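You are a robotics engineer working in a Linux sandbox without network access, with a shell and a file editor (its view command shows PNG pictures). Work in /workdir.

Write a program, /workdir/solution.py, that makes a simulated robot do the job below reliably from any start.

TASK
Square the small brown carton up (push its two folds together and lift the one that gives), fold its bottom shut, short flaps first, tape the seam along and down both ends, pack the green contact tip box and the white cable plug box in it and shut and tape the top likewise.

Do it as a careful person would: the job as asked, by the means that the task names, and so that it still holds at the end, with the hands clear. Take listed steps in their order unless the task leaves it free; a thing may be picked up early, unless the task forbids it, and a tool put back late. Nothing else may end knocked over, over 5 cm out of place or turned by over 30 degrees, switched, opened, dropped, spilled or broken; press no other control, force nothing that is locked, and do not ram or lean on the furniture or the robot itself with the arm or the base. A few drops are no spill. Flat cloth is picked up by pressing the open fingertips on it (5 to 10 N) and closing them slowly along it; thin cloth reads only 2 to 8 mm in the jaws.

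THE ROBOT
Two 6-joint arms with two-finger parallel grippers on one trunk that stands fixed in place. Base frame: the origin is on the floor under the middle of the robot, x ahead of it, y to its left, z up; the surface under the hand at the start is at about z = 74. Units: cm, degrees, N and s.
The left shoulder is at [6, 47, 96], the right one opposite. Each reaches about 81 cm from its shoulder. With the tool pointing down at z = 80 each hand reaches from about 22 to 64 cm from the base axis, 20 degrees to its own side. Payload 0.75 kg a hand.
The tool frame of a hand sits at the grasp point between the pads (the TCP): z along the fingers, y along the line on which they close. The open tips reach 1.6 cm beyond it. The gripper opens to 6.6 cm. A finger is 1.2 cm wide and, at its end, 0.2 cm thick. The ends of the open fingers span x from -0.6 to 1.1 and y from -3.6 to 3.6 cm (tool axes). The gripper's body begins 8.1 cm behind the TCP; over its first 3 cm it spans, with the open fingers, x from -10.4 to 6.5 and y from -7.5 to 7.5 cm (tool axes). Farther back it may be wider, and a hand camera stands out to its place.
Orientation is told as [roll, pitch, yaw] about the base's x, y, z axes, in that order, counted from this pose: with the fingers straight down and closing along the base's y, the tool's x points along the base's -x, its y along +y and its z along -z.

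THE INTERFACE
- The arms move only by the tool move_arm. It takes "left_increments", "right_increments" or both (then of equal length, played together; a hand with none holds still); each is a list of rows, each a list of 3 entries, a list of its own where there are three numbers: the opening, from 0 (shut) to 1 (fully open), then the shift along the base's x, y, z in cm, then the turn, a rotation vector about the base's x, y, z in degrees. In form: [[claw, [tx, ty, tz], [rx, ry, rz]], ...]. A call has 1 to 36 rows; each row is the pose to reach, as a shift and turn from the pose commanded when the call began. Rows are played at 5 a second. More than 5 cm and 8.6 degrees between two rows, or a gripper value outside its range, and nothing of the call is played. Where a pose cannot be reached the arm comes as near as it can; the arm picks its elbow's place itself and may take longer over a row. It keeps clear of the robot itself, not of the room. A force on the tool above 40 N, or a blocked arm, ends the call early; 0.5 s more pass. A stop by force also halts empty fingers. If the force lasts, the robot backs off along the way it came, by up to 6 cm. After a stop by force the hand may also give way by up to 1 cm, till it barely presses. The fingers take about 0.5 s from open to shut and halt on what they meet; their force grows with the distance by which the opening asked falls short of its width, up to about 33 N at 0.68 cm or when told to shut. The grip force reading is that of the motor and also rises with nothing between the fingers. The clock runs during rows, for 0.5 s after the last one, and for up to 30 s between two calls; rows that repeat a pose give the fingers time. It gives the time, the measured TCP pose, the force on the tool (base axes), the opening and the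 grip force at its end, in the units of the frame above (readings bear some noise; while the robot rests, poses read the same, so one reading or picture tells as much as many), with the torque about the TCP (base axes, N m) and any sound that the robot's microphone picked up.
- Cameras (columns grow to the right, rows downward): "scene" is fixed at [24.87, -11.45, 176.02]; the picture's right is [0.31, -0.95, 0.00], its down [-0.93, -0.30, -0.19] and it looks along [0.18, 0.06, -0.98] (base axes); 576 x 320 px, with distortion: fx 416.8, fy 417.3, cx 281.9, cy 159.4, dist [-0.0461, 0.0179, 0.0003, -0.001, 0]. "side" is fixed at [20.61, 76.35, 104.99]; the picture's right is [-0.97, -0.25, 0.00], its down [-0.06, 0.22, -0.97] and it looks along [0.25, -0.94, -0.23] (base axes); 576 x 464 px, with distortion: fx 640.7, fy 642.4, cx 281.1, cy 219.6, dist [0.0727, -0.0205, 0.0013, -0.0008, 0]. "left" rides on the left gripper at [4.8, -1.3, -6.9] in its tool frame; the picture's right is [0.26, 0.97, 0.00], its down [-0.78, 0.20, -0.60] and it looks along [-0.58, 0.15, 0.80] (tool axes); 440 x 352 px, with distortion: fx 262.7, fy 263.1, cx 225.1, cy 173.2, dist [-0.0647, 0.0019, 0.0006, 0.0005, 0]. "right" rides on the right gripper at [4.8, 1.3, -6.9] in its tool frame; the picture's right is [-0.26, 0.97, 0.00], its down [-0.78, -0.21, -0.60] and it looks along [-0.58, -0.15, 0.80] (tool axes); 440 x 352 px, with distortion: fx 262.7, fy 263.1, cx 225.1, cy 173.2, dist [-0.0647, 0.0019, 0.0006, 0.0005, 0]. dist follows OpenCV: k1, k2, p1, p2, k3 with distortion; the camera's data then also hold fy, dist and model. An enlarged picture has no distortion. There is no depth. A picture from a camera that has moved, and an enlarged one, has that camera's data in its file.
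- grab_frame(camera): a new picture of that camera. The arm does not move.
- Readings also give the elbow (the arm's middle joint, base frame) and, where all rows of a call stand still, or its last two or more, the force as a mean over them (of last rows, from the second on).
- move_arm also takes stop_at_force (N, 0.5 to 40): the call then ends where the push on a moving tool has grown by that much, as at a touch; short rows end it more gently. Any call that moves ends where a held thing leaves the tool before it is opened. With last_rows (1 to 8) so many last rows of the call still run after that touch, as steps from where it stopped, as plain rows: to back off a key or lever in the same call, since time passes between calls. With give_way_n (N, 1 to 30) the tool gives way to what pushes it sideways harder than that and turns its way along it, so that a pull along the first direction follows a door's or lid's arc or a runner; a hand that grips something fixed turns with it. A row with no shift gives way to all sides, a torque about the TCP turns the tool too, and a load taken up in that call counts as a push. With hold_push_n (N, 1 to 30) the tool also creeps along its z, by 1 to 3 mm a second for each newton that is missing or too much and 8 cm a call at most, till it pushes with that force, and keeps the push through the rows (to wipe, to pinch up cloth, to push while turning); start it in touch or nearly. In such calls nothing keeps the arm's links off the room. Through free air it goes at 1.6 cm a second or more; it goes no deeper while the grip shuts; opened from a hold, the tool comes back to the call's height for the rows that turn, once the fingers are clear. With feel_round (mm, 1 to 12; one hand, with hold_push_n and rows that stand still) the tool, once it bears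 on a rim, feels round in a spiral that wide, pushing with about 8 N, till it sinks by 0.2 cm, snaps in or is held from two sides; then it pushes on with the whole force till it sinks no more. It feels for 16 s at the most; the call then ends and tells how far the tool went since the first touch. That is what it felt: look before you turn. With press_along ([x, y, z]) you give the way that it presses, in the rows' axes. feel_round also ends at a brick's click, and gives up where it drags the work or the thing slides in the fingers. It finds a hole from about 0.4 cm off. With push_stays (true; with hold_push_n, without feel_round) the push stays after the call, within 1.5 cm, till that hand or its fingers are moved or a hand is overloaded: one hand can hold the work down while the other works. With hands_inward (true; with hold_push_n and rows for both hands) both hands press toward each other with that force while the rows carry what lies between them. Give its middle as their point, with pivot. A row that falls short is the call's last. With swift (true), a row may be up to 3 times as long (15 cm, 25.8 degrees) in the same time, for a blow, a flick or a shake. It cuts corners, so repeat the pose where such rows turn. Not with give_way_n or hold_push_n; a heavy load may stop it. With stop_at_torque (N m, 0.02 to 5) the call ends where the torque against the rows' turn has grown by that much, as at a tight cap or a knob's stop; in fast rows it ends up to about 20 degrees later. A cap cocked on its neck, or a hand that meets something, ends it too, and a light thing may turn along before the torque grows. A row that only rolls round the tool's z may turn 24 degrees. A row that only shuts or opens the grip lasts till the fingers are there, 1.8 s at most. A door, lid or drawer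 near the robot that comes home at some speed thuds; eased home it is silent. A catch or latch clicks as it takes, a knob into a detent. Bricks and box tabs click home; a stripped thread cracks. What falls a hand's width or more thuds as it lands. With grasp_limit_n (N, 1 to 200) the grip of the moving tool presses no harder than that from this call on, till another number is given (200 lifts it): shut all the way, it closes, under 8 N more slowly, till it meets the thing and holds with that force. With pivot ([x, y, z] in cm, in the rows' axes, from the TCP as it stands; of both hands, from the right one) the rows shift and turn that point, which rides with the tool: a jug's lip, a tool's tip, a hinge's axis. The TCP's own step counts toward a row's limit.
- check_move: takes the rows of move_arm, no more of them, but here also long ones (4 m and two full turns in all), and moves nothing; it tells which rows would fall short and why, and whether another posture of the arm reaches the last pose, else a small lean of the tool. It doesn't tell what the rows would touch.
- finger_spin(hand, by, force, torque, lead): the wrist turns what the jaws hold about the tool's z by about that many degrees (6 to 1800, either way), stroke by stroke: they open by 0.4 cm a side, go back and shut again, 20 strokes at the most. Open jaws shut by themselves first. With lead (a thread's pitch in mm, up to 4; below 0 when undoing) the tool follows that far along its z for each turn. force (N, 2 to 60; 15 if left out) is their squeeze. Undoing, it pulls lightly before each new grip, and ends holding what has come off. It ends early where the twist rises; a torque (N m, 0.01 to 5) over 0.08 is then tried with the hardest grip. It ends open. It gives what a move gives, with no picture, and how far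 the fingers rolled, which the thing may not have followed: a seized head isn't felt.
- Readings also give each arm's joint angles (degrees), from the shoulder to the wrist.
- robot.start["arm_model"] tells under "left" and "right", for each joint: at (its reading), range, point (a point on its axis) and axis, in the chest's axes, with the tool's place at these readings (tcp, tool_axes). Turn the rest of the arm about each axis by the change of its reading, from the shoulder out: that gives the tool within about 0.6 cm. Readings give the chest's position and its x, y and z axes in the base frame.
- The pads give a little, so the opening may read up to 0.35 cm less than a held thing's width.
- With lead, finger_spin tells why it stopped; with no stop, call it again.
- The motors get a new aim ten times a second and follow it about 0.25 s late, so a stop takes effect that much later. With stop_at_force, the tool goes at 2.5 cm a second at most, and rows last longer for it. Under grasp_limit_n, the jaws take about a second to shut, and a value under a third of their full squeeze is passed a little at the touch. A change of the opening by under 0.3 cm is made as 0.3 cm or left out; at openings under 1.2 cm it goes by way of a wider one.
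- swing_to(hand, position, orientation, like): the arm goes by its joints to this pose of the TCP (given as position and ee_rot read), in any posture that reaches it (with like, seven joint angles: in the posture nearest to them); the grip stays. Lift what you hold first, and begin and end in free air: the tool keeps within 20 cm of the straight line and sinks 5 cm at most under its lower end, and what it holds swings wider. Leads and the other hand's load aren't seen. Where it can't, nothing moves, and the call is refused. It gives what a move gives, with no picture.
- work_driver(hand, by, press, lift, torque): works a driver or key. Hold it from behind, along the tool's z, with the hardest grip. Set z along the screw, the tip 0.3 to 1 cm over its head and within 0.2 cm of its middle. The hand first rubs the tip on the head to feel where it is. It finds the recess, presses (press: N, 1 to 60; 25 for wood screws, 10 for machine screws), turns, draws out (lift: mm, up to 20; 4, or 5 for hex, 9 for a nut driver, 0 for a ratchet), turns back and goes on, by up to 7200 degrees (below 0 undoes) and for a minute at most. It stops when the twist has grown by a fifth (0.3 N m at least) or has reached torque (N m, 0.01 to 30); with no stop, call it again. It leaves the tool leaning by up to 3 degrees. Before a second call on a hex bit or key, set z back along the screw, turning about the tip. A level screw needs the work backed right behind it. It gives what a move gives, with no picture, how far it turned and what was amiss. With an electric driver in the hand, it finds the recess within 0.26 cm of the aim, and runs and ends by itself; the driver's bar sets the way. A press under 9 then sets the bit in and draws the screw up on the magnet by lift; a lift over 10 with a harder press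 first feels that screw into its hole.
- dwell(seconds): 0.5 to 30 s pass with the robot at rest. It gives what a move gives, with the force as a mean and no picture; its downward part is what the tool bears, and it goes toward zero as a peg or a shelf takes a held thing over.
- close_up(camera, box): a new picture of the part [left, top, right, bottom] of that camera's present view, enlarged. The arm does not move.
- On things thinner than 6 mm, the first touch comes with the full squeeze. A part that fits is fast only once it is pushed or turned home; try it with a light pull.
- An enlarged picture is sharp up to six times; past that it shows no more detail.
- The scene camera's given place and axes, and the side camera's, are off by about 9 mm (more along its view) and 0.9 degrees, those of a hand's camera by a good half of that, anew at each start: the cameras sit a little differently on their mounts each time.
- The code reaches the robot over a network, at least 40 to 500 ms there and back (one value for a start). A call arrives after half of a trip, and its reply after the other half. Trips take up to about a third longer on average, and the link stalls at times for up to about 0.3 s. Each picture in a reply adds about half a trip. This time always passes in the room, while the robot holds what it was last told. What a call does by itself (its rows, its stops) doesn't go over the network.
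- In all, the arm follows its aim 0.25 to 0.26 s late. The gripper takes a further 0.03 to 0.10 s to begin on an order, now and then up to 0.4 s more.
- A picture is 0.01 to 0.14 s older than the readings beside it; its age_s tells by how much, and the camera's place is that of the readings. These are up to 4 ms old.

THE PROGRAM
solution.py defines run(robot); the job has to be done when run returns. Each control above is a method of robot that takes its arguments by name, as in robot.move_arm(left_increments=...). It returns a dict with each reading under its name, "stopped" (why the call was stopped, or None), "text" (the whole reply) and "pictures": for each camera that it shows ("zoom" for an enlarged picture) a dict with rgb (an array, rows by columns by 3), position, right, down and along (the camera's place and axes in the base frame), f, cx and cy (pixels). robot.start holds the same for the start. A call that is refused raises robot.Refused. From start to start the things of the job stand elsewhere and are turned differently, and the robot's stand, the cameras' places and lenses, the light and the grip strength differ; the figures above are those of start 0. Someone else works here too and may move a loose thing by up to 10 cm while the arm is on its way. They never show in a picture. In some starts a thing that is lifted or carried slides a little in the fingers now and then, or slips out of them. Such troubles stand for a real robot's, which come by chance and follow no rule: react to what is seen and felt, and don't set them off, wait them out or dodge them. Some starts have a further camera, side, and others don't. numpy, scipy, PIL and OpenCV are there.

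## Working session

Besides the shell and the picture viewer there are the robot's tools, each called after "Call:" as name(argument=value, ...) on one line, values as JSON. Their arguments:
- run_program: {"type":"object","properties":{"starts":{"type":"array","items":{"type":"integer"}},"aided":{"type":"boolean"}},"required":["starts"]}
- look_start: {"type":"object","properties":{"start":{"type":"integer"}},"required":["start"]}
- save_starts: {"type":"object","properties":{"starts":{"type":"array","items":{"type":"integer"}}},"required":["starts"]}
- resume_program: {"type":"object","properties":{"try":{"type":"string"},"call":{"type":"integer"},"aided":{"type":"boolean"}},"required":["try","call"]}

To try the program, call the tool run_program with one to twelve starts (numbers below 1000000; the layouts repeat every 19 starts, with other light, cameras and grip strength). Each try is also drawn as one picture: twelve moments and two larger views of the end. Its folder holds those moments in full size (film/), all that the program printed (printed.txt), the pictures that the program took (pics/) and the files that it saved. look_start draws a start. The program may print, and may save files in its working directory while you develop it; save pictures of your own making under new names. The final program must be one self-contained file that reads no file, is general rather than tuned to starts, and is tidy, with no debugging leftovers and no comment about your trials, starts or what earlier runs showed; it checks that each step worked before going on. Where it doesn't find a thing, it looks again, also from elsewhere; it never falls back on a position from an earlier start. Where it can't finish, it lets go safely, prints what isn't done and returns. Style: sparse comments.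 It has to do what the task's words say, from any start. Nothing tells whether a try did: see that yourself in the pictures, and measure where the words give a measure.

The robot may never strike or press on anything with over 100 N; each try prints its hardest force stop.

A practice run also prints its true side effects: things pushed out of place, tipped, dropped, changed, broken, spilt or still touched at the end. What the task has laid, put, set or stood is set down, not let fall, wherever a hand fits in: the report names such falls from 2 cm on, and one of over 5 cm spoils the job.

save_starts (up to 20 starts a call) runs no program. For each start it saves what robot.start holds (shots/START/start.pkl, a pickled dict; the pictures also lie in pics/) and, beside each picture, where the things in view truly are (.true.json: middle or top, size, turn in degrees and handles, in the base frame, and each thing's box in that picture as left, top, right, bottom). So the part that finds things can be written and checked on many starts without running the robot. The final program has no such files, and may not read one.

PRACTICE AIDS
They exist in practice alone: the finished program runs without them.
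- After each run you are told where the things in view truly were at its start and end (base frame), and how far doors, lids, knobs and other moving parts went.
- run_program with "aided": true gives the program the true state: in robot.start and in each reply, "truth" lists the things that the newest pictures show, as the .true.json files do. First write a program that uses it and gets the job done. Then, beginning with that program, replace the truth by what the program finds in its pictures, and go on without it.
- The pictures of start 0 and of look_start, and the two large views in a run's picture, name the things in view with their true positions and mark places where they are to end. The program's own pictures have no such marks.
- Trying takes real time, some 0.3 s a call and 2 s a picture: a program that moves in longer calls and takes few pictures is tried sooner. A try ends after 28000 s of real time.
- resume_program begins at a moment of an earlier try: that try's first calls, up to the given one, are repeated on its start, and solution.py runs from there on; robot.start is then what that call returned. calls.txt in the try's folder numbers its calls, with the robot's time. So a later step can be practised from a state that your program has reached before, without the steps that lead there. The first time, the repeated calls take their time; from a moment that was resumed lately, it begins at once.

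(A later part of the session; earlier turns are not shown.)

```bash
cd /workdir && cat src/a_geom.py src/b_arm.py
```

```text
"""Erect a flat carton, shut and tape its bottom, pack two boxes in it, shut and tape its top.

Units are cm, degrees and N, in the robot's base frame.
"""
import re
from collections import namedtuple
from contextlib import contextmanager, suppress
from copy import copy
from functools import cached_property
from itertools import groupby

import cv2
import numpy as np
from scipy.optimize import least_squares, minimize
from scipy.spatial.transform import Rotation

X, Y, Z = np.eye(3)
DOWN = np.diag([-1.0, 1.0, -1.0])
TABLE = 74.0
PLATFORM_FRONT, PLATFORM_TOP = 18.0, 83.3
TIP, OPEN = 1.6, 6.6
BOARD = 0.35

Pose = namedtuple("Pose", "p R opening q", defaults=[None, None])


class Trouble(Exception):
    """A step did not work."""


@contextmanager
def carrying_on():
    """For a step that is tried again if it does not work."""
    try:
        yield
    except Trouble as trouble:
        print(f"Trying again: {trouble}.")
        log("  RETRY", trouble, '>'.join(f.name for f in traceback.extract_tb(trouble.__traceback__)[1:]))


def vec(*values):
    return np.array(values, float)


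def unit(v):
    return np.asarray(v, float) / np.linalg.norm(v)


def sin(angle):
    return np.sin(np.radians(angle))


def cos(angle):
    return np.cos(np.radians(angle))


def wrap(angle, period=360):
    return (angle + period / 2) % period - period / 2


def heading(angle):
    return vec(cos(angle), sin(angle), 0)


def bearing(v):
    return np.degrees(np.arctan2(v[1], v[0]))


def rot(axis, angle):
    return cv2.Rodrigues(unit(axis) * np.radians(angle))[0]


def from_rotvec(v):
    return cv2.Rodrigues(np.radians(np.asarray(v, float)))[0]


def to_rotvec(R):
    return np.degrees(Rotation.from_matrix(R).as_rotvec())


def aim(azimuth, lean, roll=0):
    """Fingers leaning from straight down toward azimuth; at roll 0 the bracket is on that side."""
    return rot(Z, azimuth) @ rot(Y, -lean) @ DOWN @ rot(Z, roll)


def by_tip(tip, R, opening=None):
    return Pose(tip - TIP * R[:, 2], R, opening)


def by_corner(corner, R, opening=None):
    """Pose with the lower corner of the leaning fingertips at a point."""
    return Pose(corner - R @ vec(1.1, 0, TIP), R, opening)


def shifted(pose, shift, opening=None):
    return Pose(pose.p + shift, pose.R, opening)


def backed(pose, distance, opening=None):
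    return shifted(pose, -distance * pose.R[:, 2], opening)


def steps_between(a, b, speed, turn):
    most = max(np.linalg.norm(b.p - a.p) / speed, np.linalg.norm(to_rotvec(b.R @ a.R.T)) / turn)
    return max(1, int(np.ceil(most - 1e-6)))


def between(a, b, steps):
    turn = to_rotvec(b.R @ a.R.T)
    return [Pose(a.p + (b.p - a.p) * t, from_rotvec(turn * t) @ a.R, b.opening)
            for t in np.arange(1, steps) / steps] + [b]


# ---------------------------------------------------------------- arms

LIMITS = vec([-175, 175], [-104, 70], [2, 162], [-175, 175], [-105, 126], [-175, 175])
UPPER_ARM, FOREARM, WRIST = vec(5.955, 0, 30), 30.0, 20.0
FLANGE = rot(Y, -90) @ DOWN
FRICTION = vec(0.25, 0.95, 0.62, 0.37, 0.42, 0.37)  # degrees that a moving joint trails by
COMPLIANCE = vec(0.31, 0.55, 0.3, 0.78, 0.5, 1.5)  # degrees per N m
SAG = (3.8 * Z, vec(0, 0, -12))
# Outline of the gripper in its tool frame: tips, rail, camera, bracket, motor.
OUTLINE = vec([0, 3.6, 1.6], [0, -3.6, 1.6], [0, 7.5, -8.5], [0, -7.5, -8.5], [0, 7.5, -11],
              [0, -7.5, -11], [6.5, 0, -7], [-10.4, 0, -8.5], [-10.4, 0, -13], [3, 0, -20], [-3, 0, -20])


def leeway(q):
    """How far joints are from their limits and from the straight wrist."""
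    return min((q - LIMITS[:, 0]).min(), (LIMITS[:, 1] - q).min(), 1.5 * (abs(q[4]) - 6))


class Hand:
    """One arm. Poses and joints are the true ones; only `reading` and `command` are the motors'."""

    def __init__(self, name, readings):
        self.name = name
        self.side = 1 if name == "right" else -1
        self.shoulder = vec(*readings["chest position"]) + readings["arm_model"][name]["point"][1]
        self.offsets, self.bias = np.zeros(6), np.zeros(6)
        self.opening, self.push, self.interrupted = OPEN, None, None
        self.free()
        self.read(readings)
        self.lose_command(self.reading)

    def take(self, thing, weight, centre, solid=OUTLINE):
        """Allow from now on for a thing in the fingers, told in the tool's frame."""
        self.busy, self.holds, self.load, self.outline = True, thing, (weight * Z, centre), np.vstack([OUTLINE, solid])

    def free(self):
        self.busy, self.holds, self.load, self.outline = False, None, None, OUTLINE

    def read(self, readings):
        turn = Rotation.from_euler("xyz", readings[self.name + "_ee_rot"], degrees=True)
        self.reading = Pose(vec(*readings[self.name + "_position"]), turn.as_matrix() @ DOWN)
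        self.motors = np.delete(vec(*readings[self.name + "_joint angles"]), 2)
        self.width, self.force = readings[self.name + "_grip_width"], vec(*readings[self.name + "_ft_force"])

    @property
    def at(self):
        return self.pose_of(self.motors + self.offsets)

    def lose_command(self, guess):
        """The robot has set its commanded pose itself, somewhere near the guess."""
        self.command, self.in_step = guess, False
        self.restart()

    def restart(self):
        """Plan the next move from where the hand is, not from where it was meant to be."""
        self.goal, self.q = self.at, self.motors + self.offsets
        asked = self.solve(self.command, self.motors)
        lag = 0 if asked is None else asked - self.motors - self.bias - self.give(self.q)
        self.lag = np.clip(lag / FRICTION, -1, 1)

    def chain(self, q):
        base = rot(Z, self.side * q[0])
        elbow = self.shoulder + base @ rot(Y, q[1]) @ UPPER_ARM
        forearm = base @ rot(Y, q[1] + q[2] - 90)
        wrist = elbow + FOREARM * forearm[:, 0]
        rolled = forearm @ rot(X, self.side * q[3])
        R = rolled @ rot(Y, q[4]) @ rot(X, self.side * q[5]) @ FLANGE
        axes = [self.side * Z, base[:, 1], base[:, 1], self.side * forearm[:, 0], rolled[:, 1], self.side * R[:, 2]]
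        points = [self.shoulder, self.shoulder, elbow, wrist, wrist, wrist]
        return Pose(wrist + WRIST * R[:, 2], R), np.array(axes), np.array(points)

    def pose_of(self, q):
        return self.chain(q)[0]

    def stretch(self, pose):
        return np.linalg.norm(pose.p - WRIST * pose.R[:, 2] - self.shoulder)

    def off_platform(self, pose):
        points = pose.p + self.outline @ pose.R.T
        return np.maximum(points[:, 0] - PLATFORM_FRONT, points[:, 2] - PLATFORM_TOP).min()

    def postures(self, pose):
        """The joints for a pose, with the wrist bent one way and the other."""
        d = pose.p - WRIST * pose.R[:, 2] - self.shoulder
        length, upper = np.linalg.norm(d), np.linalg.norm(UPPER_ARM)
        if length > upper + FOREARM - 0.05:
            return []
        rise = np.arctan2(d[2], np.hypot(d[0], d[1]))
        up = rise + np.arccos((upper ** 2 + length ** 2 - FOREARM ** 2) / (2 * upper * length))
        down = rise - np.arccos((FOREARM ** 2 + length ** 2 - upper ** 2) / (2 * FOREARM * length))
        q2 = 90 - np.degrees(up + np.arctan2(UPPER_ARM[0], UPPER_ARM[2]))
        q3 = 90 - np.degrees(down) - q2
        M = (rot(Z, bearing(d)) @ rot(Y, q2 + q3 - 90)).T @ pose.R @ FLANGE.T
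        q5 = np.degrees(np.arccos(np.clip(M[0, 0], -1, 1)))
        q1, q4, q6 = self.side * vec(bearing(d), bearing([-M[2, 0], M[1, 0]]), bearing([M[0, 2], M[0, 1]]))
        return [vec(q1, q2, q3, q4, q5, q6), vec(q1, q2, q3, wrap(q4 + 180), -q5, wrap(q6 + 180))]

    def solve(self, pose, near):
        """The joints for a pose, with the wrist bent the same way as in `near`; None if it is too far."""
        options = self.postures(pose)
        return near + wrap(options[int(near[4] < 0)] - near) if options else None

    def plan(self, path):
        """The leeway that a path leaves, and the posture to begin it in."""
        poses = [path[0]] + [p for a, b in zip(path, path[1:]) for p in between(a, b, steps_between(a, b, 3, 6))]
        reach = 8 * min(min(60.3 - self.stretch(pose), self.off_platform(pose) - 1.7) for pose in poses)
        if reach < 0:
            return reach, None
        options = []
        for first in self.postures(path[0]):
            worst, q = min(reach, 25), first
            for pose in poses:
                q = self.solve(pose, q)
                worst = min(worst, leeway(q))
            options.append((worst, first))
        return max(options, key=lambda option: min(option[0], 12) + 4 * (option[1][4] * self.q[4] > 0))

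    def choose(self, paths, enough=10):
        """The first of the paths that suits the arm well, or else the one that suits it best."""
        best, best_margin = None, 0
        for path in paths:
            margin = self.plan(path)[0]
            if margin > enough:
                return path
            if margin > best_margin:
                best, best_margin = path, margin
        if best is None:
            raise Trouble(f"the {self.name} hand cannot reach its work")
        return best

    def lowest(self, pose):
        return pose.p[2] + (self.outline @ pose.R[2]).min()

    def lift(self, q, floor):
        """Postures that go straight up, as far as reach and wrist allow, till the hand is above a height."""
        way, pose = [q], self.pose_of(q)
        while self.lowest(pose) < floor - 0.1:
            pose = shifted(pose, min(floor - self.lowest(pose), 3.5) * Z)
            while self.stretch(pose) > 60.2:
                pose = shifted(pose, unit((self.shoulder - pose.p + WRIST * pose.R[:, 2]) * vec(1, 1, 0)) / 4)
            q = self.solve(pose, way[-1])
            if leeway(q) < min(leeway(way[-1]), 9) or abs(q[3] - way[-1][3]) > 15:
                q[3:] = way[-1][3:]
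            way.append(q)
            pose = self.pose_of(q)
        return way

    def route(self, q, floor, opening=None):
        """Up to the floor, over by the joints, and down to a posture."""
        up, down = self.lift(self.q, floor), self.lift(q, floor)[::-1]
        steps = int(np.abs((down[0] - up[-1]) * vec(1, 1, 1, 0.8, 0.8, 0.6)).max() / 3.5) + 1
        over = np.linspace(up[-1], down[0], steps + 1)[1:-1]
        for joints in over:
            while self.lowest(self.pose_of(joints)) < floor - 1:
                joints[1] -= 0.5
        return ([self.pose_of(joints)._replace(q=joints) for joints in up[1:]]
                + [self.pose_of(joints)._replace(opening=opening, q=joints) for joints in (*over, *down, q, q)])

    def leg(self, target, steps):
        if target.q is None:
            return between(self.goal, target, steps)
        return [self.pose_of(q)._replace(opening=target.opening, q=q) for q in np.linspace(self.q, target.q, steps + 1)[1:]]

    def torques(self, q, force, point):
        pose, axes, points = self.chain(q)
        return (np.cross(pose.p + pose.R @ point - points, force) * axes).sum(axis=1) / 100

    def give(self, q, push=None):
        loads = [load for load in (SAG, self.load, push) if load is not None]
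        return COMPLIANCE * sum(self.torques(q, *load) for load in loads)

    def advance(self, pose, push):
        """Take the pose as the goal; returns the command that allows for the joints' friction and give."""
        q = self.solve(pose, self.q) if pose.q is None else pose.q
        if q is None:
            raise Trouble(f"the {self.name} hand cannot reach {np.round(pose.p)}")
        self.lag = np.clip(self.lag + (q - self.q) / 0.12, -1, 1)
        self.goal, self.q, self.push, self.interrupted = Pose(pose.p, pose.R), q, push, None
        if pose.opening is not None:
            self.opening = pose.opening
        asked = q - self.offsets + self.bias + FRICTION * self.lag + self.give(q, push)
        return self.pose_of(asked)._replace(opening=self.opening)


class Arms:
    def __init__(self, robot):
        self.robot = robot
        self.left, self.right = Hand("left", robot.start), Hand("right", robot.start)
        self.rips = 0

    def call(self, control, **arguments):
        try:
            reply = getattr(self.robot, control)(**arguments)
        except self.robot.Refused as refusal:
            raise Trouble(f"the robot refused a move ({refusal})") from None
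        self.left.read(reply)
        self.right.read(reply)
        self.rips += sum(line.count("rip") for line in reply["text"].splitlines() if line.startswith("heard"))
        return reply

    def rows_for(self, paths, speed, turn, push):
        """Commands for each hand, and for each row the number of the pose that it leads to."""
        rows, numbers = {hand: [hand.command] for hand in paths}, []
        for number in range(max(map(len, paths.values()))):
            targets = {hand: path[min(number, len(path) - 1)] for hand, path in paths.items()}
            steps = max(steps_between(hand.goal, target, speed, turn) for hand, target in targets.items())
            legs = {hand: hand.leg(target, steps) for hand, target in targets.items()}
            for step in range(steps):
                commands = {hand: hand.advance(leg[step], push.get(hand)) for hand, leg in legs.items()}
                parts = max(steps_between(rows[hand][-1], row, 4.8, 8.3) for hand, row in commands.items())
                for hand, row in commands.items():
                    rows[hand] += between(rows[hand][-1], row, parts)
                numbers += [number] * parts
        return {hand: row[1:] for hand, row in rows.items()}, numbers

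    def play(self, rows):
        """One call. If it is cut short harmlessly, returns its last row and whether that row is done with."""
        before = {hand: (hand.reading, hand.width) for hand in (self.left, self.right)}
        reply = self.call("move_arm", **{hand.name + "_increments": [
            [row.opening / OPEN, (row.p - hand.command.p).tolist(), to_rotvec(row.R @ hand.command.R.T).tolist()]
            for row in rows[hand]] for hand in rows})
        short = re.search(r"(\w+) hand out of reach.*?row (\d+).*?short by ([\d.]+)", reply["text"])
        if reply["stopped"]:
            for hand, (reading, _) in before.items():
                if hand not in rows and hand.busy:
                    hand.interrupted = hand.goal
                hand.lose_command(hand.reading if hand in rows else reading)
            for hand, (_, width) in before.items():
                if hand.opening == 0 and hand.width < width / 2 - 0.02:
                    hand.free()
                    raise Trouble("a thing slipped out of the fingers")
            if "left the tool" not in reply["stopped"]:
                raise Trouble("the arm was stopped: " + reply["stopped"])
            return int((re.findall(r"row (\d+)", reply["stopped"]) or [1])[0]) - 1, False
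        last = int(short[2]) - 1 if short else -1
        for hand in rows:
            hand.command = rows[hand][last]
            if short:
                hand.lose_command(hand.command if hand.name != short[1] or float(short[3]) < 1 else hand.reading)
        return (last, True) if short else None

    def move(self, paths, speed=2.5, turn=5.5, push=None):
        """Lead hands through their lists of poses in step, allowing for the forces that they are to push with."""
        paths = {hand: [path] if isinstance(path, Pose) else path for hand, path in paths.items()}
        push = dict(push or {})
        for _ in range(8):
            for hand in (self.left, self.right):
                # A stop of one arm also takes the other's push away.
                if hand.interrupted and hand not in paths:
                    paths[hand], push[hand] = [hand.interrupted], hand.push
            rows, numbers = self.rows_for(paths, speed, turn, push)
            for first in range(0, len(numbers), 36):
                cut = self.play({hand: rows[hand][first:first + 36] for hand in paths})
                if cut:
                    break
            else:
                return
            done = numbers[first + cut[0]] + cut[1]
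            if done > numbers[-1]:
                return
            paths = {hand: path[min(done, len(path) - 1):] for hand, path in paths.items()}
        raise Trouble("the arm cannot follow its path")

    def press(self, poses, push=None, speed=1.2):
        self.move({hand: [pose] * 2 for hand, pose in poses.items()}, speed, push=push)

    def bear_down(self, hand, pose, reading):
        """Press the fingertips down, harder by degrees, till the force reads so much."""
        for force in range(2, 14, 2):
            self.move({hand: [pose] * 2}, 0.8, push={hand: (-force * Z, TIP * Z)})
            if hand.force[2] > reading:
                return

    def settle(self, *hands, within=0.2):
        """Work off what the hands miss their goals by. For free air only."""
        for _ in range(2):
            off = [hand for hand in hands if np.linalg.norm(hand.at.p - hand.goal.p) > within]
            if not off:
                return
            for hand in off:
                miss = np.clip(hand.q - hand.motors - hand.offsets, -1.5, 1.5)
                hand.bias, hand.q = hand.bias + miss, hand.q - miss
            self.move({hand: [hand.goal] * 2 for hand in off})

    def grip(self, hand, opening):
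        self.move({hand: [hand.goal._replace(opening=opening)] * 4})
        return hand.width

    def swing(self, hand, q):
        """Go by the robot's own joint move, after which the commanded pose is known exactly."""
        pose = hand.pose_of(q - hand.offsets + hand.give(q))
        angles = Rotation.from_matrix(pose.R @ DOWN.T).as_euler("xyz", degrees=True)
        reply = self.call("swing_to", hand=hand.name, position=pose.p.tolist(), orientation=angles.tolist(),
                          like=np.insert(q - hand.offsets, 2, 0).tolist())
        if reply["stopped"]:
            hand.lose_command(hand.reading)
        else:
            hand.command, hand.in_step = pose, True
            hand.restart()

    def flip_wrist(self, hand, q, floor):
        """Plain moves do not get through the straight wrist, so swing through it, high up at the robot's side."""
        straight = vec(0, -30, 100, (hand.q[3] + q[3]) / 2, 14 * np.sign(hand.q[4]), (hand.q[5] + q[5]) / 2)
        self.move({hand: hand.route(straight, floor)}, 4, 7.5)
        self.swing(hand, straight * vec(1, 1, 1, 1, -1, 1))

    def travel(self, paths, floor):
        """Bring hands to the beginning of their paths, in postures that suit all of the path."""
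        routes = {}
        for hand, path in paths.items():
            path = [path] if isinstance(path, Pose) else path
            if np.abs(hand.motors + hand.offsets - hand.q).max() > 20:
                hand.restart()
            q = hand.plan(path)[1]
            if q is None:
                raise Trouble(f"the {hand.name} hand cannot reach {np.round(path[0].p)}")
            if q[4] * hand.q[4] < 0:
                self.flip_wrist(hand, q, floor)
            routes[hand], hand.bias = hand.route(q, floor, path[0].opening), np.zeros(6)
        if routes:
            self.move(routes, 4, 7.5)
        for hand, route in routes.items():
            if not hand.in_step:
                with suppress(Trouble):
                    self.swing(hand, route[-1].q)
```

```bash
cd /workdir && cat src/d_job.py
```

```text
# ---------------------------------------------------------------- the job

TRIES = 6
BOXES = (WHITE_BOX, GREEN_BOX)
YAWS = {FLAT: range(-130, -49, 4), GREEN_BOX: range(-90, 90, 9), WHITE_BOX: range(-90, 90, 9), GUN: range(-60, 61, 6),
        UPTURNED: range(-40, 41, 5), UPRIGHT: range(-40, 41, 5)}
# Angle of a short flap, and how far from its crease it is pushed.
SHORT_STROKE = ((20, 5.5), (50, 5.3), (75, 4.6), (95, 4.2), (115, 4.7), (132, 5.8))
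# The finger that folds the far flap: across the carton, and up from its rim.
LONG_STROKE = ((6.2, 11), (6.2, 5.5), (5.2, 3.5), (3.7, 1.3), (3.3, 0.3))
# The tool in the gun's own frame. Leaning so, the gripper's bracket soon stops the gun's droop.
GUN_HOLD = Pose(vec(-8, -2.8, 2.1), aim(0, 38, 180))
# The roller's way: along the carton, up from its rim, the gun's forward lean; then its push along and up, where it lays tape.
# On top the gun stands upright, for a push beside its handle would twist it in the fingers.
TAPE_WAY = ((19, -4, 3, 0, 0), (15.5, -5, 3, 0, 0),
            *((13.5, up, 3, -6, 1) for up in (-5, -3.1, -1.3)),
            (14, 2.3, 3, 0, 0), (11.2, 2.5, 3, 0, 0),
            *((along, 1.5, 3, -2, -7) for along in range(11, -12, -2)),
            (-12.7, 2.8, 28, 0, 0), (-14.4, 1.8, 65, 0, 0), (-14.3, -0.2, 65, 0, 0),
            *((-13.5, up, 65, 6, 1.5) for up in (-0.3, -2.4, -4.4)),
            (-18.5, -3.5, 50, 0, 0), (-19, 5, 15, 0, 0))
# After x, y and yaw, a standing carton's place tells its skew and the angles of these flaps.
FAR, NEAR, LEFT, RIGHT = range(4, 8)
UNFOLDED = (0, 0, 0, 0, 0)
# How far the upper end of the carton has been shut.
SLACK, BRACED, LEFT_IN, FAR_IN, NEAR_IN, TAPED = range(6)
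# Hand-camera views for calibration: azimuth from the arm's own, lean, roll, distance.
SURVEY = {"left": [(-60, 55, -120, 34), (-50, 45, 165, 34), (-20, 35, -75, 34), (0, 15, -60, 28), (50, 25, 0, 34), (20, 55, -135, 34)],
          "right": [(-90, 45, -135, 34), (-30, 50, -120, 34), (-60, 0, -150, 28), (90, 45, 120, 34), (30, 55, 165, 34), (10, 40, -150, 28)]}


def looking(point, R, distance):
    """Pose from which the hand's camera sees the point between the open fingers."""
    return Pose(point - R @ (distance * vec(-0.42, 0, 0.9) + vec(4.8, 0, -6.9)), R, OPEN)


def held(droop, twist, slide):
    """The tool in the frame of a gun that has moved in the fingers."""
    return Pose(GUN_HOLD.p + slide * X, from_rotvec((0, droop, twist)).T @ GUN_HOLD.R)


class Job:
    def __init__(self, robot):
        self.arms = Arms(robot)
        self.eyes = Eyes(self.arms)
        self.left, self.right = self.arms.left, self.arms.right
        self.places = {}
        self.floor = 95
        self.carton, self.folded = FLAT, SLACK
        self.gun_home = None

    def attempt(self, step):
        for _ in range(TRIES - 1):
            with carrying_on():
                return step()
            self.let_go()
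        step()

    def let_go(self):
        """Put down what the hands carry, and take them off the work."""
        with suppress(Trouble):
            if self.left.holds in BOXES:
                self.set_box_down()
            if self.right.holds is GUN:
                self.put_gun_back()
        for hand in (self.right, self.left):
            hand.free()
            hand.interrupted = None
            with suppress(Trouble):
                opened = hand.at._replace(opening=max(hand.width, 3))
                self.arms.move({hand: [opened] * 3 + [backed(opened, 7)]}, 1.5)
        for hand in (self.right, self.left):
            with suppress(Trouble):
                self.rest(hand)

    # ------------------------------------------------------------ looking about

    def rest(self, *hands):
        self.arms.travel({hand: Pose(vec(24, -55 * hand.side, 110), aim(0, 10), OPEN) for hand in hands}, self.floor)

    def search(self, thing):
        """Find a thing anywhere on the table: from overhead, then with the hands' cameras."""
        last = self.places.get(thing)
        hand, view = self.left if thing in BOXES else self.right, self.eyes.view("scene")
        for ahead, aside in ((42, 0), (45, 20), (42, -15), (45, 40), (None, None)):
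            for within in (16, np.inf):
                guess = spot(view, thing, YAWS[thing], hand.shoulder, last, within)
                if guess is not None:
                    place = self.eyes.locate(thing, guess, [view, self.eyes.place(self.eyes.shoot_round(thing.at(guess)))])
                    if place is not None:
                        return place
            if ahead is None:
                raise Trouble(f"cannot find the {thing.name}")
            view = self.view_of(hand, vec(ahead, hand.shoulder[1] + aside * hand.side, TABLE), [10])

    def view_of(self, hand, point, leans, distance=46, azimuths=None):
        path = hand.choose([looking(point, aim(azimuth, lean), distance)]
                           for lean in leans for azimuth in azimuths or [bearing(point - hand.shoulder)])
        self.arms.travel({hand: path}, self.floor)
        return self.eyes.view(hand.name)

    def search_sleeve(self):
        """From overhead alone a lean of its walls looks like a shift, so also look at it from the side."""
        overhead = self.eyes.view("scene")
        guesses = [spot(overhead, FLAT, YAWS[FLAT], self.right.shoulder, vec(0, 0, 0, angle), np.inf) for angle in (88, 65, 40, 8)]
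        guesses = [guess for guess in guesses if guess is not None]
        for lean in (20, 5) if guesses else ():
            view = self.view_of(self.right, np.vstack(FLAT.at(guesses[0])).mean(axis=0), [lean, lean + 12])
            places = [place for guess in guesses if (place := self.eyes.locate(FLAT, guess, [overhead, view])) is not None]
            if places:
                return max(places, key=lambda place: view.agreement(FLAT, place))
        raise Trouble("cannot find the carton")

    def glance(self, thing, *hands):
        """Bring a thing's place up to date without moving. False if it is not seen near its last place."""
        views = [self.eyes.view(hand.name) for hand in hands]
        place = self.eyes.locate(thing, self.places[thing], views) if views and thing is not self.carton else None
        if place is None:
            views.append(self.eyes.place(self.eyes.shoot_round(thing.at(self.places[thing]))))
            place = self.eyes.locate(thing, self.places[thing], views)
        if place is not None:
            self.places[thing] = place
        return place is not None

    def find(self, thing):
        self.rest(*(hand for hand in (self.left, self.right) if not hand.busy))
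        if thing in BOXES:
            with suppress(Trouble):
                self.places[thing] = self.search(thing)
                return
            thing.roll_over()
        self.places[thing] = self.search_sleeve() if thing is FLAT else self.search(thing)

    def is_held(self, thing):
        return thing is self.carton and any(hand.busy and not hand.holds for hand in (self.left, self.right))

    def look(self, thing, *hands):
        if not self.glance(thing, *hands) and not self.is_held(thing):
            self.find(thing)

    def approach(self, thing, plan):
        """Bring hands to the start of the paths that plan() gives, with the thing still where they expect it."""
        trusted, paths = False, plan()
        for _ in range(5):
            self.arms.travel(paths, self.floor)
            seen = self.glance(thing, *paths) or self.is_held(thing)
            if not seen and not trusted:
                self.find(thing)
            last, paths = paths, plan()
            stayed = all(steps_between(last[hand][0], paths[hand][0], 1.8, 6) == 1 for hand in paths)
            if stayed and (seen or trusted):
                return paths
            trusted = stayed
        raise Trouble(f"the {thing.name} does not stay in place")

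    def survey(self):
        self.rest(self.left, self.right)
        self.places = {}
        self.places = {thing: self.search(thing) for thing in (FLAT, *BOXES)}
        if not self.calibrate():
            raise Trouble("the hands' cameras do not agree with the overhead one")
        self.places[FLAT] = vec(*self.places[FLAT], 2)
        self.places[GUN] = self.search(GUN)
        self.rest(self.left, self.right)
        self.lay_out()

    def calibrate(self):
        shots = [self.eyes.shoot_round(thing.at(place)) for thing, place in self.places.items()]
        flat, along = on_table(self.places[FLAT]), heading(self.places[FLAT][2])
        middles = {self.left: (flat - 12 * along + sum(on_table(self.places[box]) for box in BOXES)) / 3,
                   self.right: flat + 8.5 * along}
        for hand, middle in middles.items():
            for azimuth, lean, roll, distance in SURVEY[hand.name]:
                R = aim(bearing(middle - hand.shoulder) + hand.side * azimuth, lean, hand.side * roll)
                pose = looking(middle, R, distance)
                pose = shifted(pose, max(88 - hand.lowest(pose), 0) * Z)
                for _ in range(8):
                    excess = hand.stretch(pose) - np.clip(hand.stretch(pose), 22, 59.5)
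                    pose = shifted(pose, 2 * np.sign(excess) * heading(bearing(hand.shoulder - middle)))
                if hand.plan([pose])[0] > 3:
                    self.arms.travel({hand: pose}, 88)
                    shots.append(self.eyes.shoot(hand.name))
            self.rest(hand)
        agreed = self.eyes.calibrate(shots, self.places)
        self.left.restart()
        self.right.restart()
        return agreed

    def lay_out(self):
        """Choose where on the table each stage of the work is done."""
        view = self.eyes.view("scene")
        colours = view.from_above(TABLE)
        taken = view.fill([solid for thing in (FLAT, *BOXES) for solid in thing.at(self.places[thing])])
        covered = cv2.dilate(sample(taken.astype(np.uint8), view.project(MAP + TABLE * Z)), np.ones((7, 7), np.uint8)) > 0
        top = blobs(closed(colours.blue | covered, 7), 7)[0]
        middle = top[:, (MAP[0, :, 1] > -45) & (MAP[0, :, 1] < 25)]
        self.edge = np.percentile(MAP[middle.argmax(axis=0), 0, 0][middle.any(axis=0)], 30)
        self.free = (top | colours.white) & (MAP[..., 0] > self.edge + 1) & (MAP[..., 0] < max(self.edge + 34, 59))

        x = max(44, self.edge + 12)
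        gun_side = np.vstack(GUN.at(self.places[GUN]))[:, 1].max()
        in_reach = self.left.shoulder[1] - 5.6 - np.sqrt(57 ** 2 - (x - self.left.shoulder[0]) ** 2)
        self.flat_place = vec(x, max(gun_side + 48, in_reach) - 12, -90)
        x = max(39, self.edge + 11)
        self.work_place = vec(x, -15, -68)
        self.tape_place = vec(x, 0.35 * (x - 39) - 16, -48)
        self.pack_place = vec(x, self.left.shoulder[1] - np.sqrt(60 ** 2 - (x - self.left.shoulder[0]) ** 2), -80)

    # ------------------------------------------------------------ moving things about

    def carried(self, thing, pose, target):
        """Where a pose on a thing gets to when the thing goes to the target place."""
        place = self.places[thing]
        turn = rot(Z, target[2] - place[2])
        return Pose(on_table(target) + turn @ (pose.p - on_table(place)), turn @ pose.R)

    def drag(self, hand, thing, plan, opening, above=5):
        """Press the fingertips on a thing and slide it; plan() gives the point to press and the places to pass."""
        def paths():
            point, places = plan()
            touches = (by_tip(point, aim(bearing(point - hand.shoulder), *slant))
                       for slant in ((0, 0), (10, 0), (20, 90), (27, 90))[:2 if opening else 4])
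            return {hand: hand.choose([shifted(touch, above * Z, opening), touch, *(self.carried(thing, touch, place) for place in places)]
                                      for touch in touches)}

        _, touch, *way = self.approach(thing, paths)[hand]
        end = plan()[1][-1]
        self.arms.move({hand: shifted(touch, Z)}, 1.5)
        self.arms.move({hand: touch}, 0.5, push={hand: (-7 * Z, TIP * Z)})
        for pose in way:
            self.arms.move({hand: pose}, 1.5, push={hand: (3 * unit(pose.p - hand.goal.p) - 7 * Z, TIP * Z)})
        probe("drag")
        self.arms.move({hand: [shifted(way[-1], up * Z) for up in (0, above + 1)]})
        self.places[thing][:3] = end
        self.look(thing)

    def box_grips(self, box, place, leans):
        return [Pose(on_table(place, box.size[2] - 0.9), aim(yaw, lean), OPEN) for lean in leans
                for yaw in sorted((place[2], place[2] + 180), key=lambda yaw: abs(wrap(yaw + 35)))]

    def off_carton(self, pose):
        """How far the gripper keeps from the sides of the upright carton."""
        if self.carton is not UPRIGHT:
            return np.inf
        points = (pose.p + OUTLINE @ pose.R.T - on_table(self.places[UPRIGHT])) @ rot(Z, self.places[UPRIGHT][2])
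        return (np.abs(points) - UPRIGHT.size / 2)[:, :2].max(axis=1).min()

    def pick_box(self, box, leans):
        """Take a box by its long sides and lift it."""
        hand = self.left

        def paths():
            grips = sorted(self.box_grips(box, self.places[box], leans), key=lambda grip: -min(self.off_carton(grip), 1))
            return [[shifted(grip, 8 * Z), grip] for grip in grips]

        def nearer():
            top, axis = on_table(self.places[box], box.size[2]), heading(self.places[box][2])
            shift = 6 * heading(bearing(hand.shoulder - top))
            return top + np.sign(axis @ shift) * (box.size[0] / 2 - 2) * axis, [self.places[box] + shift]

        for _ in range(6):
            if max(hand.plan(path)[0] for path in paths()) < 4:
                self.drag(hand, box, nearer, 0)
                continue
            grip = self.approach(box, lambda: {hand: hand.choose(paths())})[hand][1]
            self.arms.move({hand: shifted(grip, 3 * Z)})
            self.arms.settle(hand)
            self.arms.move({hand: grip}, 1.0)
            width = self.arms.grip(hand, 0) if hand.at.p[2] - grip.p[2] < 1.3 else 0
            probe(f"gripped {width}")
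            if abs(width - box.size[1]) < 0.5:
                hand.take(box, 2, np.zeros(3), (box.at(self.places[box])[0] - hand.at.p) @ grip.R)
                self.box_lean = np.degrees(np.arccos(min(-grip.R[2, 2], 1)))
                self.arms.move({hand: shifted(grip, 8 * Z)})
                return
            if abs(width - box.size[2]) < 0.4:
                box.roll_over()
            self.arms.grip(hand, OPEN)
            self.arms.move({hand: shifted(grip, 8 * Z)})
        raise Trouble(f"cannot take hold of the {box.name}")

    def rooms_for(self, box):
        """Places where a box is out of the way and easy to pack from, the nearest first."""
        flat = FLAT.at(self.places[FLAT]) if self.carton is FLAT else []
        swept = np.vstack(flat + FLAT.at(self.flat_place))
        squaring = Thing("", "", block((-18, 30), (-14, 14), (0,)), block((-29, 0), (-4.5, 4.5), (0,))).at(self.flat_place)
        carton = UPRIGHT.at((*self.pack_place, *UNFOLDED))
        others = [other.at(self.places[other])[0] for other in BOXES if other is not box]
        taken = ~self.free | footprint([*flat, *others], 1.0)
        needed = footprint([swept, *squaring, drum(17, (0,)) + on_table(self.work_place), *carton], 1.0)
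        tall = footprint(carton, 2.0) | (MAP[..., 0] < PLATFORM_FRONT + 3)
        x, y, yaw = self.places[box]
        moves = np.hypot(MAP[..., 0] - x, MAP[..., 1] - y)
        length, width = box.size[:2] / 2
        options = []
        for turned in (yaw, *range(-90, 90, 15)):
            grip = self.box_grips(box, (0, 0, turned), [20])[0]
            reach = np.linalg.norm(MAP + grip.p - WRIST * grip.R[:, 2] - self.left.shoulder, axis=2)
            needs = Thing("", "", box.solids[0], block((-2, 2), (-width - 1.7, width + 1.7), (0,))).at((0, 0, turned))
            cost = moves + abs(wrap(turned - yaw, 180)) / 20 + 100 * (reach > 58) + 400 * (MAP[..., 1] > 42)
            cost += 400 * share(3 * taken + needed, stencil(needs, 0.4)) + 200 * share(tall, stencil([grip.p + OUTLINE[:8] @ grip.R.T]))
            options.append((cost.min(), vec(*MAP.reshape(-1, 3)[cost.argmin()][:2], turned)))
        options.sort(key=lambda option: option[0])
        return [room for cost, room in options if cost < options[0][0] + 20]

    def set_box_down(self):
        hand, box = self.left, self.left.holds
        above, down = hand.choose([shifted(grip, (TABLE + up - hand.lowest(grip)) * Z) for up in (6, -0.2)]
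                                  for room in self.rooms_for(box) for grip in self.box_grips(box, room, [self.box_lean]))
        self.arms.travel({hand: [above, down]}, 82 if self.carton is FLAT else self.floor)
        self.arms.press({hand: down._replace(opening=0)}, speed=1.0)
        hand.free()
        self.arms.grip(hand, OPEN)
        self.arms.move({hand: above})
        self.places[box] = vec(*down.p[:2], bearing(down.R[:, 1]) - 90)
        self.look(box, hand)

    def clear_boxes(self):
        for _ in range(3):
            for box in sorted(BOXES, key=lambda box: -self.places[box][1]):
                miss = self.rooms_for(box)[0] - self.places[box]
                if np.linalg.norm(miss[:2]) > 1.5 or abs(wrap(miss[2], 180)) > 20:
                    self.pick_box(box, (0, 15, 25, 35, 42))
                    self.set_box_down()
        self.rest(self.left)

    # ------------------------------------------------------------ squaring up

    def slide_flat(self):
        def plan():
            """A flat only turns under the fingertips while it slides, so a short way is made longer."""
            start, end = self.places[FLAT][:3], self.flat_place
            first, last = (on_table(place, 1.1) + 9.5 * heading(place[2]) for place in (start, end))
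            lacking = np.clip(abs(end[2] - start[2]) - np.linalg.norm(last - first), 0, 10)
            return first, [(start + end) / 2 - lacking / 2 * X, end]

        for ease in (1, 1, 1, 1.5, 2, 2.5):
            if (np.abs(self.places[FLAT][:3] - self.flat_place) < ease * vec(1.8, 1.5, 5)).all():
                return
            self.drag(self.right, FLAT, plan, OPEN, 4 + 17 * sin(self.places[FLAT][3]))
        raise Trouble("cannot slide the flat carton into place")

    def at_near_fold(self, angle, back=0.0, up=0.0):
        """The left fingertips stand on the table against the lower layer, and lean away as the wall rises."""
        x, y, yaw = self.places[FLAT][:3]
        lean = np.interp(angle, (35, 80), (13, 50))
        corner = on_table((x, y), up + 1.2 * sin(lean)) - (12.07 + back) * heading(yaw)
        return Pose(corner - aim(yaw, lean) @ vec(-0.6, 0, TIP), aim(yaw, lean), 4.0)

    def far_fold(self, angle):
        x, y, yaw = self.places[FLAT][:3]
        return on_table((x, y), 0.7 + 17 * sin(angle)) + (12.4 + 17 * cos(angle)) * heading(yaw)

    def over_far_fold(self, angle, back=0.0, up=0.0):
        """The right fingers overhang the fold, so that they push its upper layer."""
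        yaw = self.places[FLAT][2]
        R = aim(yaw + 180, np.interp(angle, (10, 60), (-14, -22)))
        return Pose(self.far_fold(angle) + back * heading(yaw) + (up + 0.3 - angle / 150) * Z - R @ vec(-0.6, 0, 0.8), R, 5.0)

    def round_far_fold(self, angle, back=0.0, up=0.0, gap=0.0):
        """One right finger lies behind the fold, or a gap away from it; the other comes to bear on the top wall."""
        yaw = self.places[FLAT][2]
        R = aim(yaw + 180, 38, 90)
        depth, opening = (np.interp(angle, (35, 80), ends) for ends in ((1.3, 2.2), (6, 3.6)))
        tip = self.far_fold(angle) - depth * (Z + heading(yaw) / np.tan(np.radians(max(angle, 52))))
        return Pose(tip + back * heading(yaw) + up * Z + R @ vec(0, (opening - gap) / 2 * np.sign(R[2, 1]), -TIP), R, opening + gap)

    def squeeze(self, angle, far_pose):
        """Push the two folds together. Returns how far the right hand got beyond its goal."""
        along = heading(self.places[FLAT][2])
        force = np.interp(angle, (30, 50, 90), (12, 9, 5))
        down = np.interp(angle, (0, 90), (0, 5))
        push = {self.left: (0.7 * force * along - 4 * Z, TIP * Z), self.right: (-force * along - down * Z, TIP * Z)}
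        self.arms.press({self.left: self.at_near_fold(angle), self.right: far_pose}, push)
        probe(f"{angle:.0f} {F()}", True)
        return (far_pose.p - self.right.at.p) @ along

    def raise_walls(self, far_hand, angles):
        """Lift the far fold while squeezing. Returns the angle reached."""
        reached = self.places[FLAT][3]
        for angle in angles:
            if self.squeeze(angle, far_hand(angle)) < -1.7:
                break
            reached = angle
        return reached

    def set_stop(self, angle):
        """Stand the left fingertips just short of the near fold; the carton will slide up to them."""
        self.arms.move({self.left: self.at_near_fold(angle, 0.8, 1)})
        self.arms.settle(self.left)
        self.places[FLAT][:2] -= 0.8 * heading(self.places[FLAT][2])[:2]
        self.arms.move({self.left: [self.at_near_fold(angle)] * 2}, 0.5, push={self.left: (-4 * Z, TIP * Z)})

    def break_open(self):
        left, right, near, far = self.left, self.right, self.at_near_fold, self.over_far_fold
        self.slide_flat()
        self.approach(FLAT, lambda: {left: [near(0, 2, 5), near(0), near(80)], right: [far(0, 3, 5), far(0), far(80)]})
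        self.arms.move({right: far(0, 1.2, 1)})
        self.arms.settle(right)
        self.arms.move({right: far(0, 1.2)}, 0.6)
        self.set_stop(0)
        slack = 0
        for _ in range(3):
            beyond = self.squeeze(2, far(2, -slack))
            if beyond < 0.3:
                break
            slack += beyond
        reached = self.raise_walls(lambda angle: far(angle, -slack), (8, 18, 32, 55, 74))
        rest = max(2, reached - 55)
        self.arms.move({right: [far(angle, 0.3 - slack) for angle in np.linspace(reached, rest, 4)] + [far(rest, 4, 1), far(rest, 6, 6)]}, 1.2)
        self.arms.move({left: [near(reached, 1, 0.5), near(reached, 4, 6)]})
        self.places[FLAT] = vec(*self.places[FLAT][:3], rest)

    def bend_over(self):
        """Take the walls well past square, as far as they go; the creases spring back to square."""
        left, right, near, far = self.left, self.right, self.at_near_fold, self.round_far_fold

        def paths():
            angle = self.places[FLAT][3]
            return {left: [near(angle, 4, 5), near(angle), near(90)], right: [far(angle, 4, 5), far(angle), far(90), far(138)]}

        if self.places[FLAT][3] < 45 and abs(self.places[FLAT][1] - self.flat_place[1]) > 6:
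            self.slide_flat()
        self.approach(FLAT, paths)
        angle = self.places[FLAT][3]
        self.set_stop(angle)
        self.arms.move({right: [far(angle, 3), far(angle)]}, 1.2)
        if self.raise_walls(far, [step for step in (22, 40, 57, 70, 80, 89) if step > angle + 2] + [97]) > 90 and right.at.p[2] > right.goal.p[2] - 1.6:
            right.busy = True
            self.arms.press({right: far(98, gap=0.8)}, {right: (-2 * heading(self.places[FLAT][2]) - 11 * Z, TIP * Z)})
            probe("gap" + F(), True)
            self.arms.move({left: [near(90, 4, 2), near(90, 17, 5)]})
            for angle, force in ((107, 10), (120, 7), (130, 6), (138, 8)):
                self.arms.press({right: far(angle, gap=0.8)}, {right: (-force * Z, TIP * Z)})
                probe("over" + F(), True)
                if angle < 110 and right.at.p[2] < right.goal.p[2] - 1.4:
                    break
            self.arms.move({right: [far(back, 0.5, 0.6, 0.8) for back in (120, 100, 90, 90) if back < angle]}, 1.0)
            right.free()
            self.places[FLAT][3] = 88
        self.arms.press({left: backed(left.goal, 3), right: backed(right.goal, 8, OPEN)})

    def square_up(self):
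        for _ in range(TRIES):
            self.look(FLAT, self.right)
            if self.places[FLAT][3] > 84:
                return
            if self.places[FLAT][3] < 10:
                self.break_open()
            else:
                self.bend_over()
            probe("free", True)
        raise Trouble("cannot square the carton up")
```

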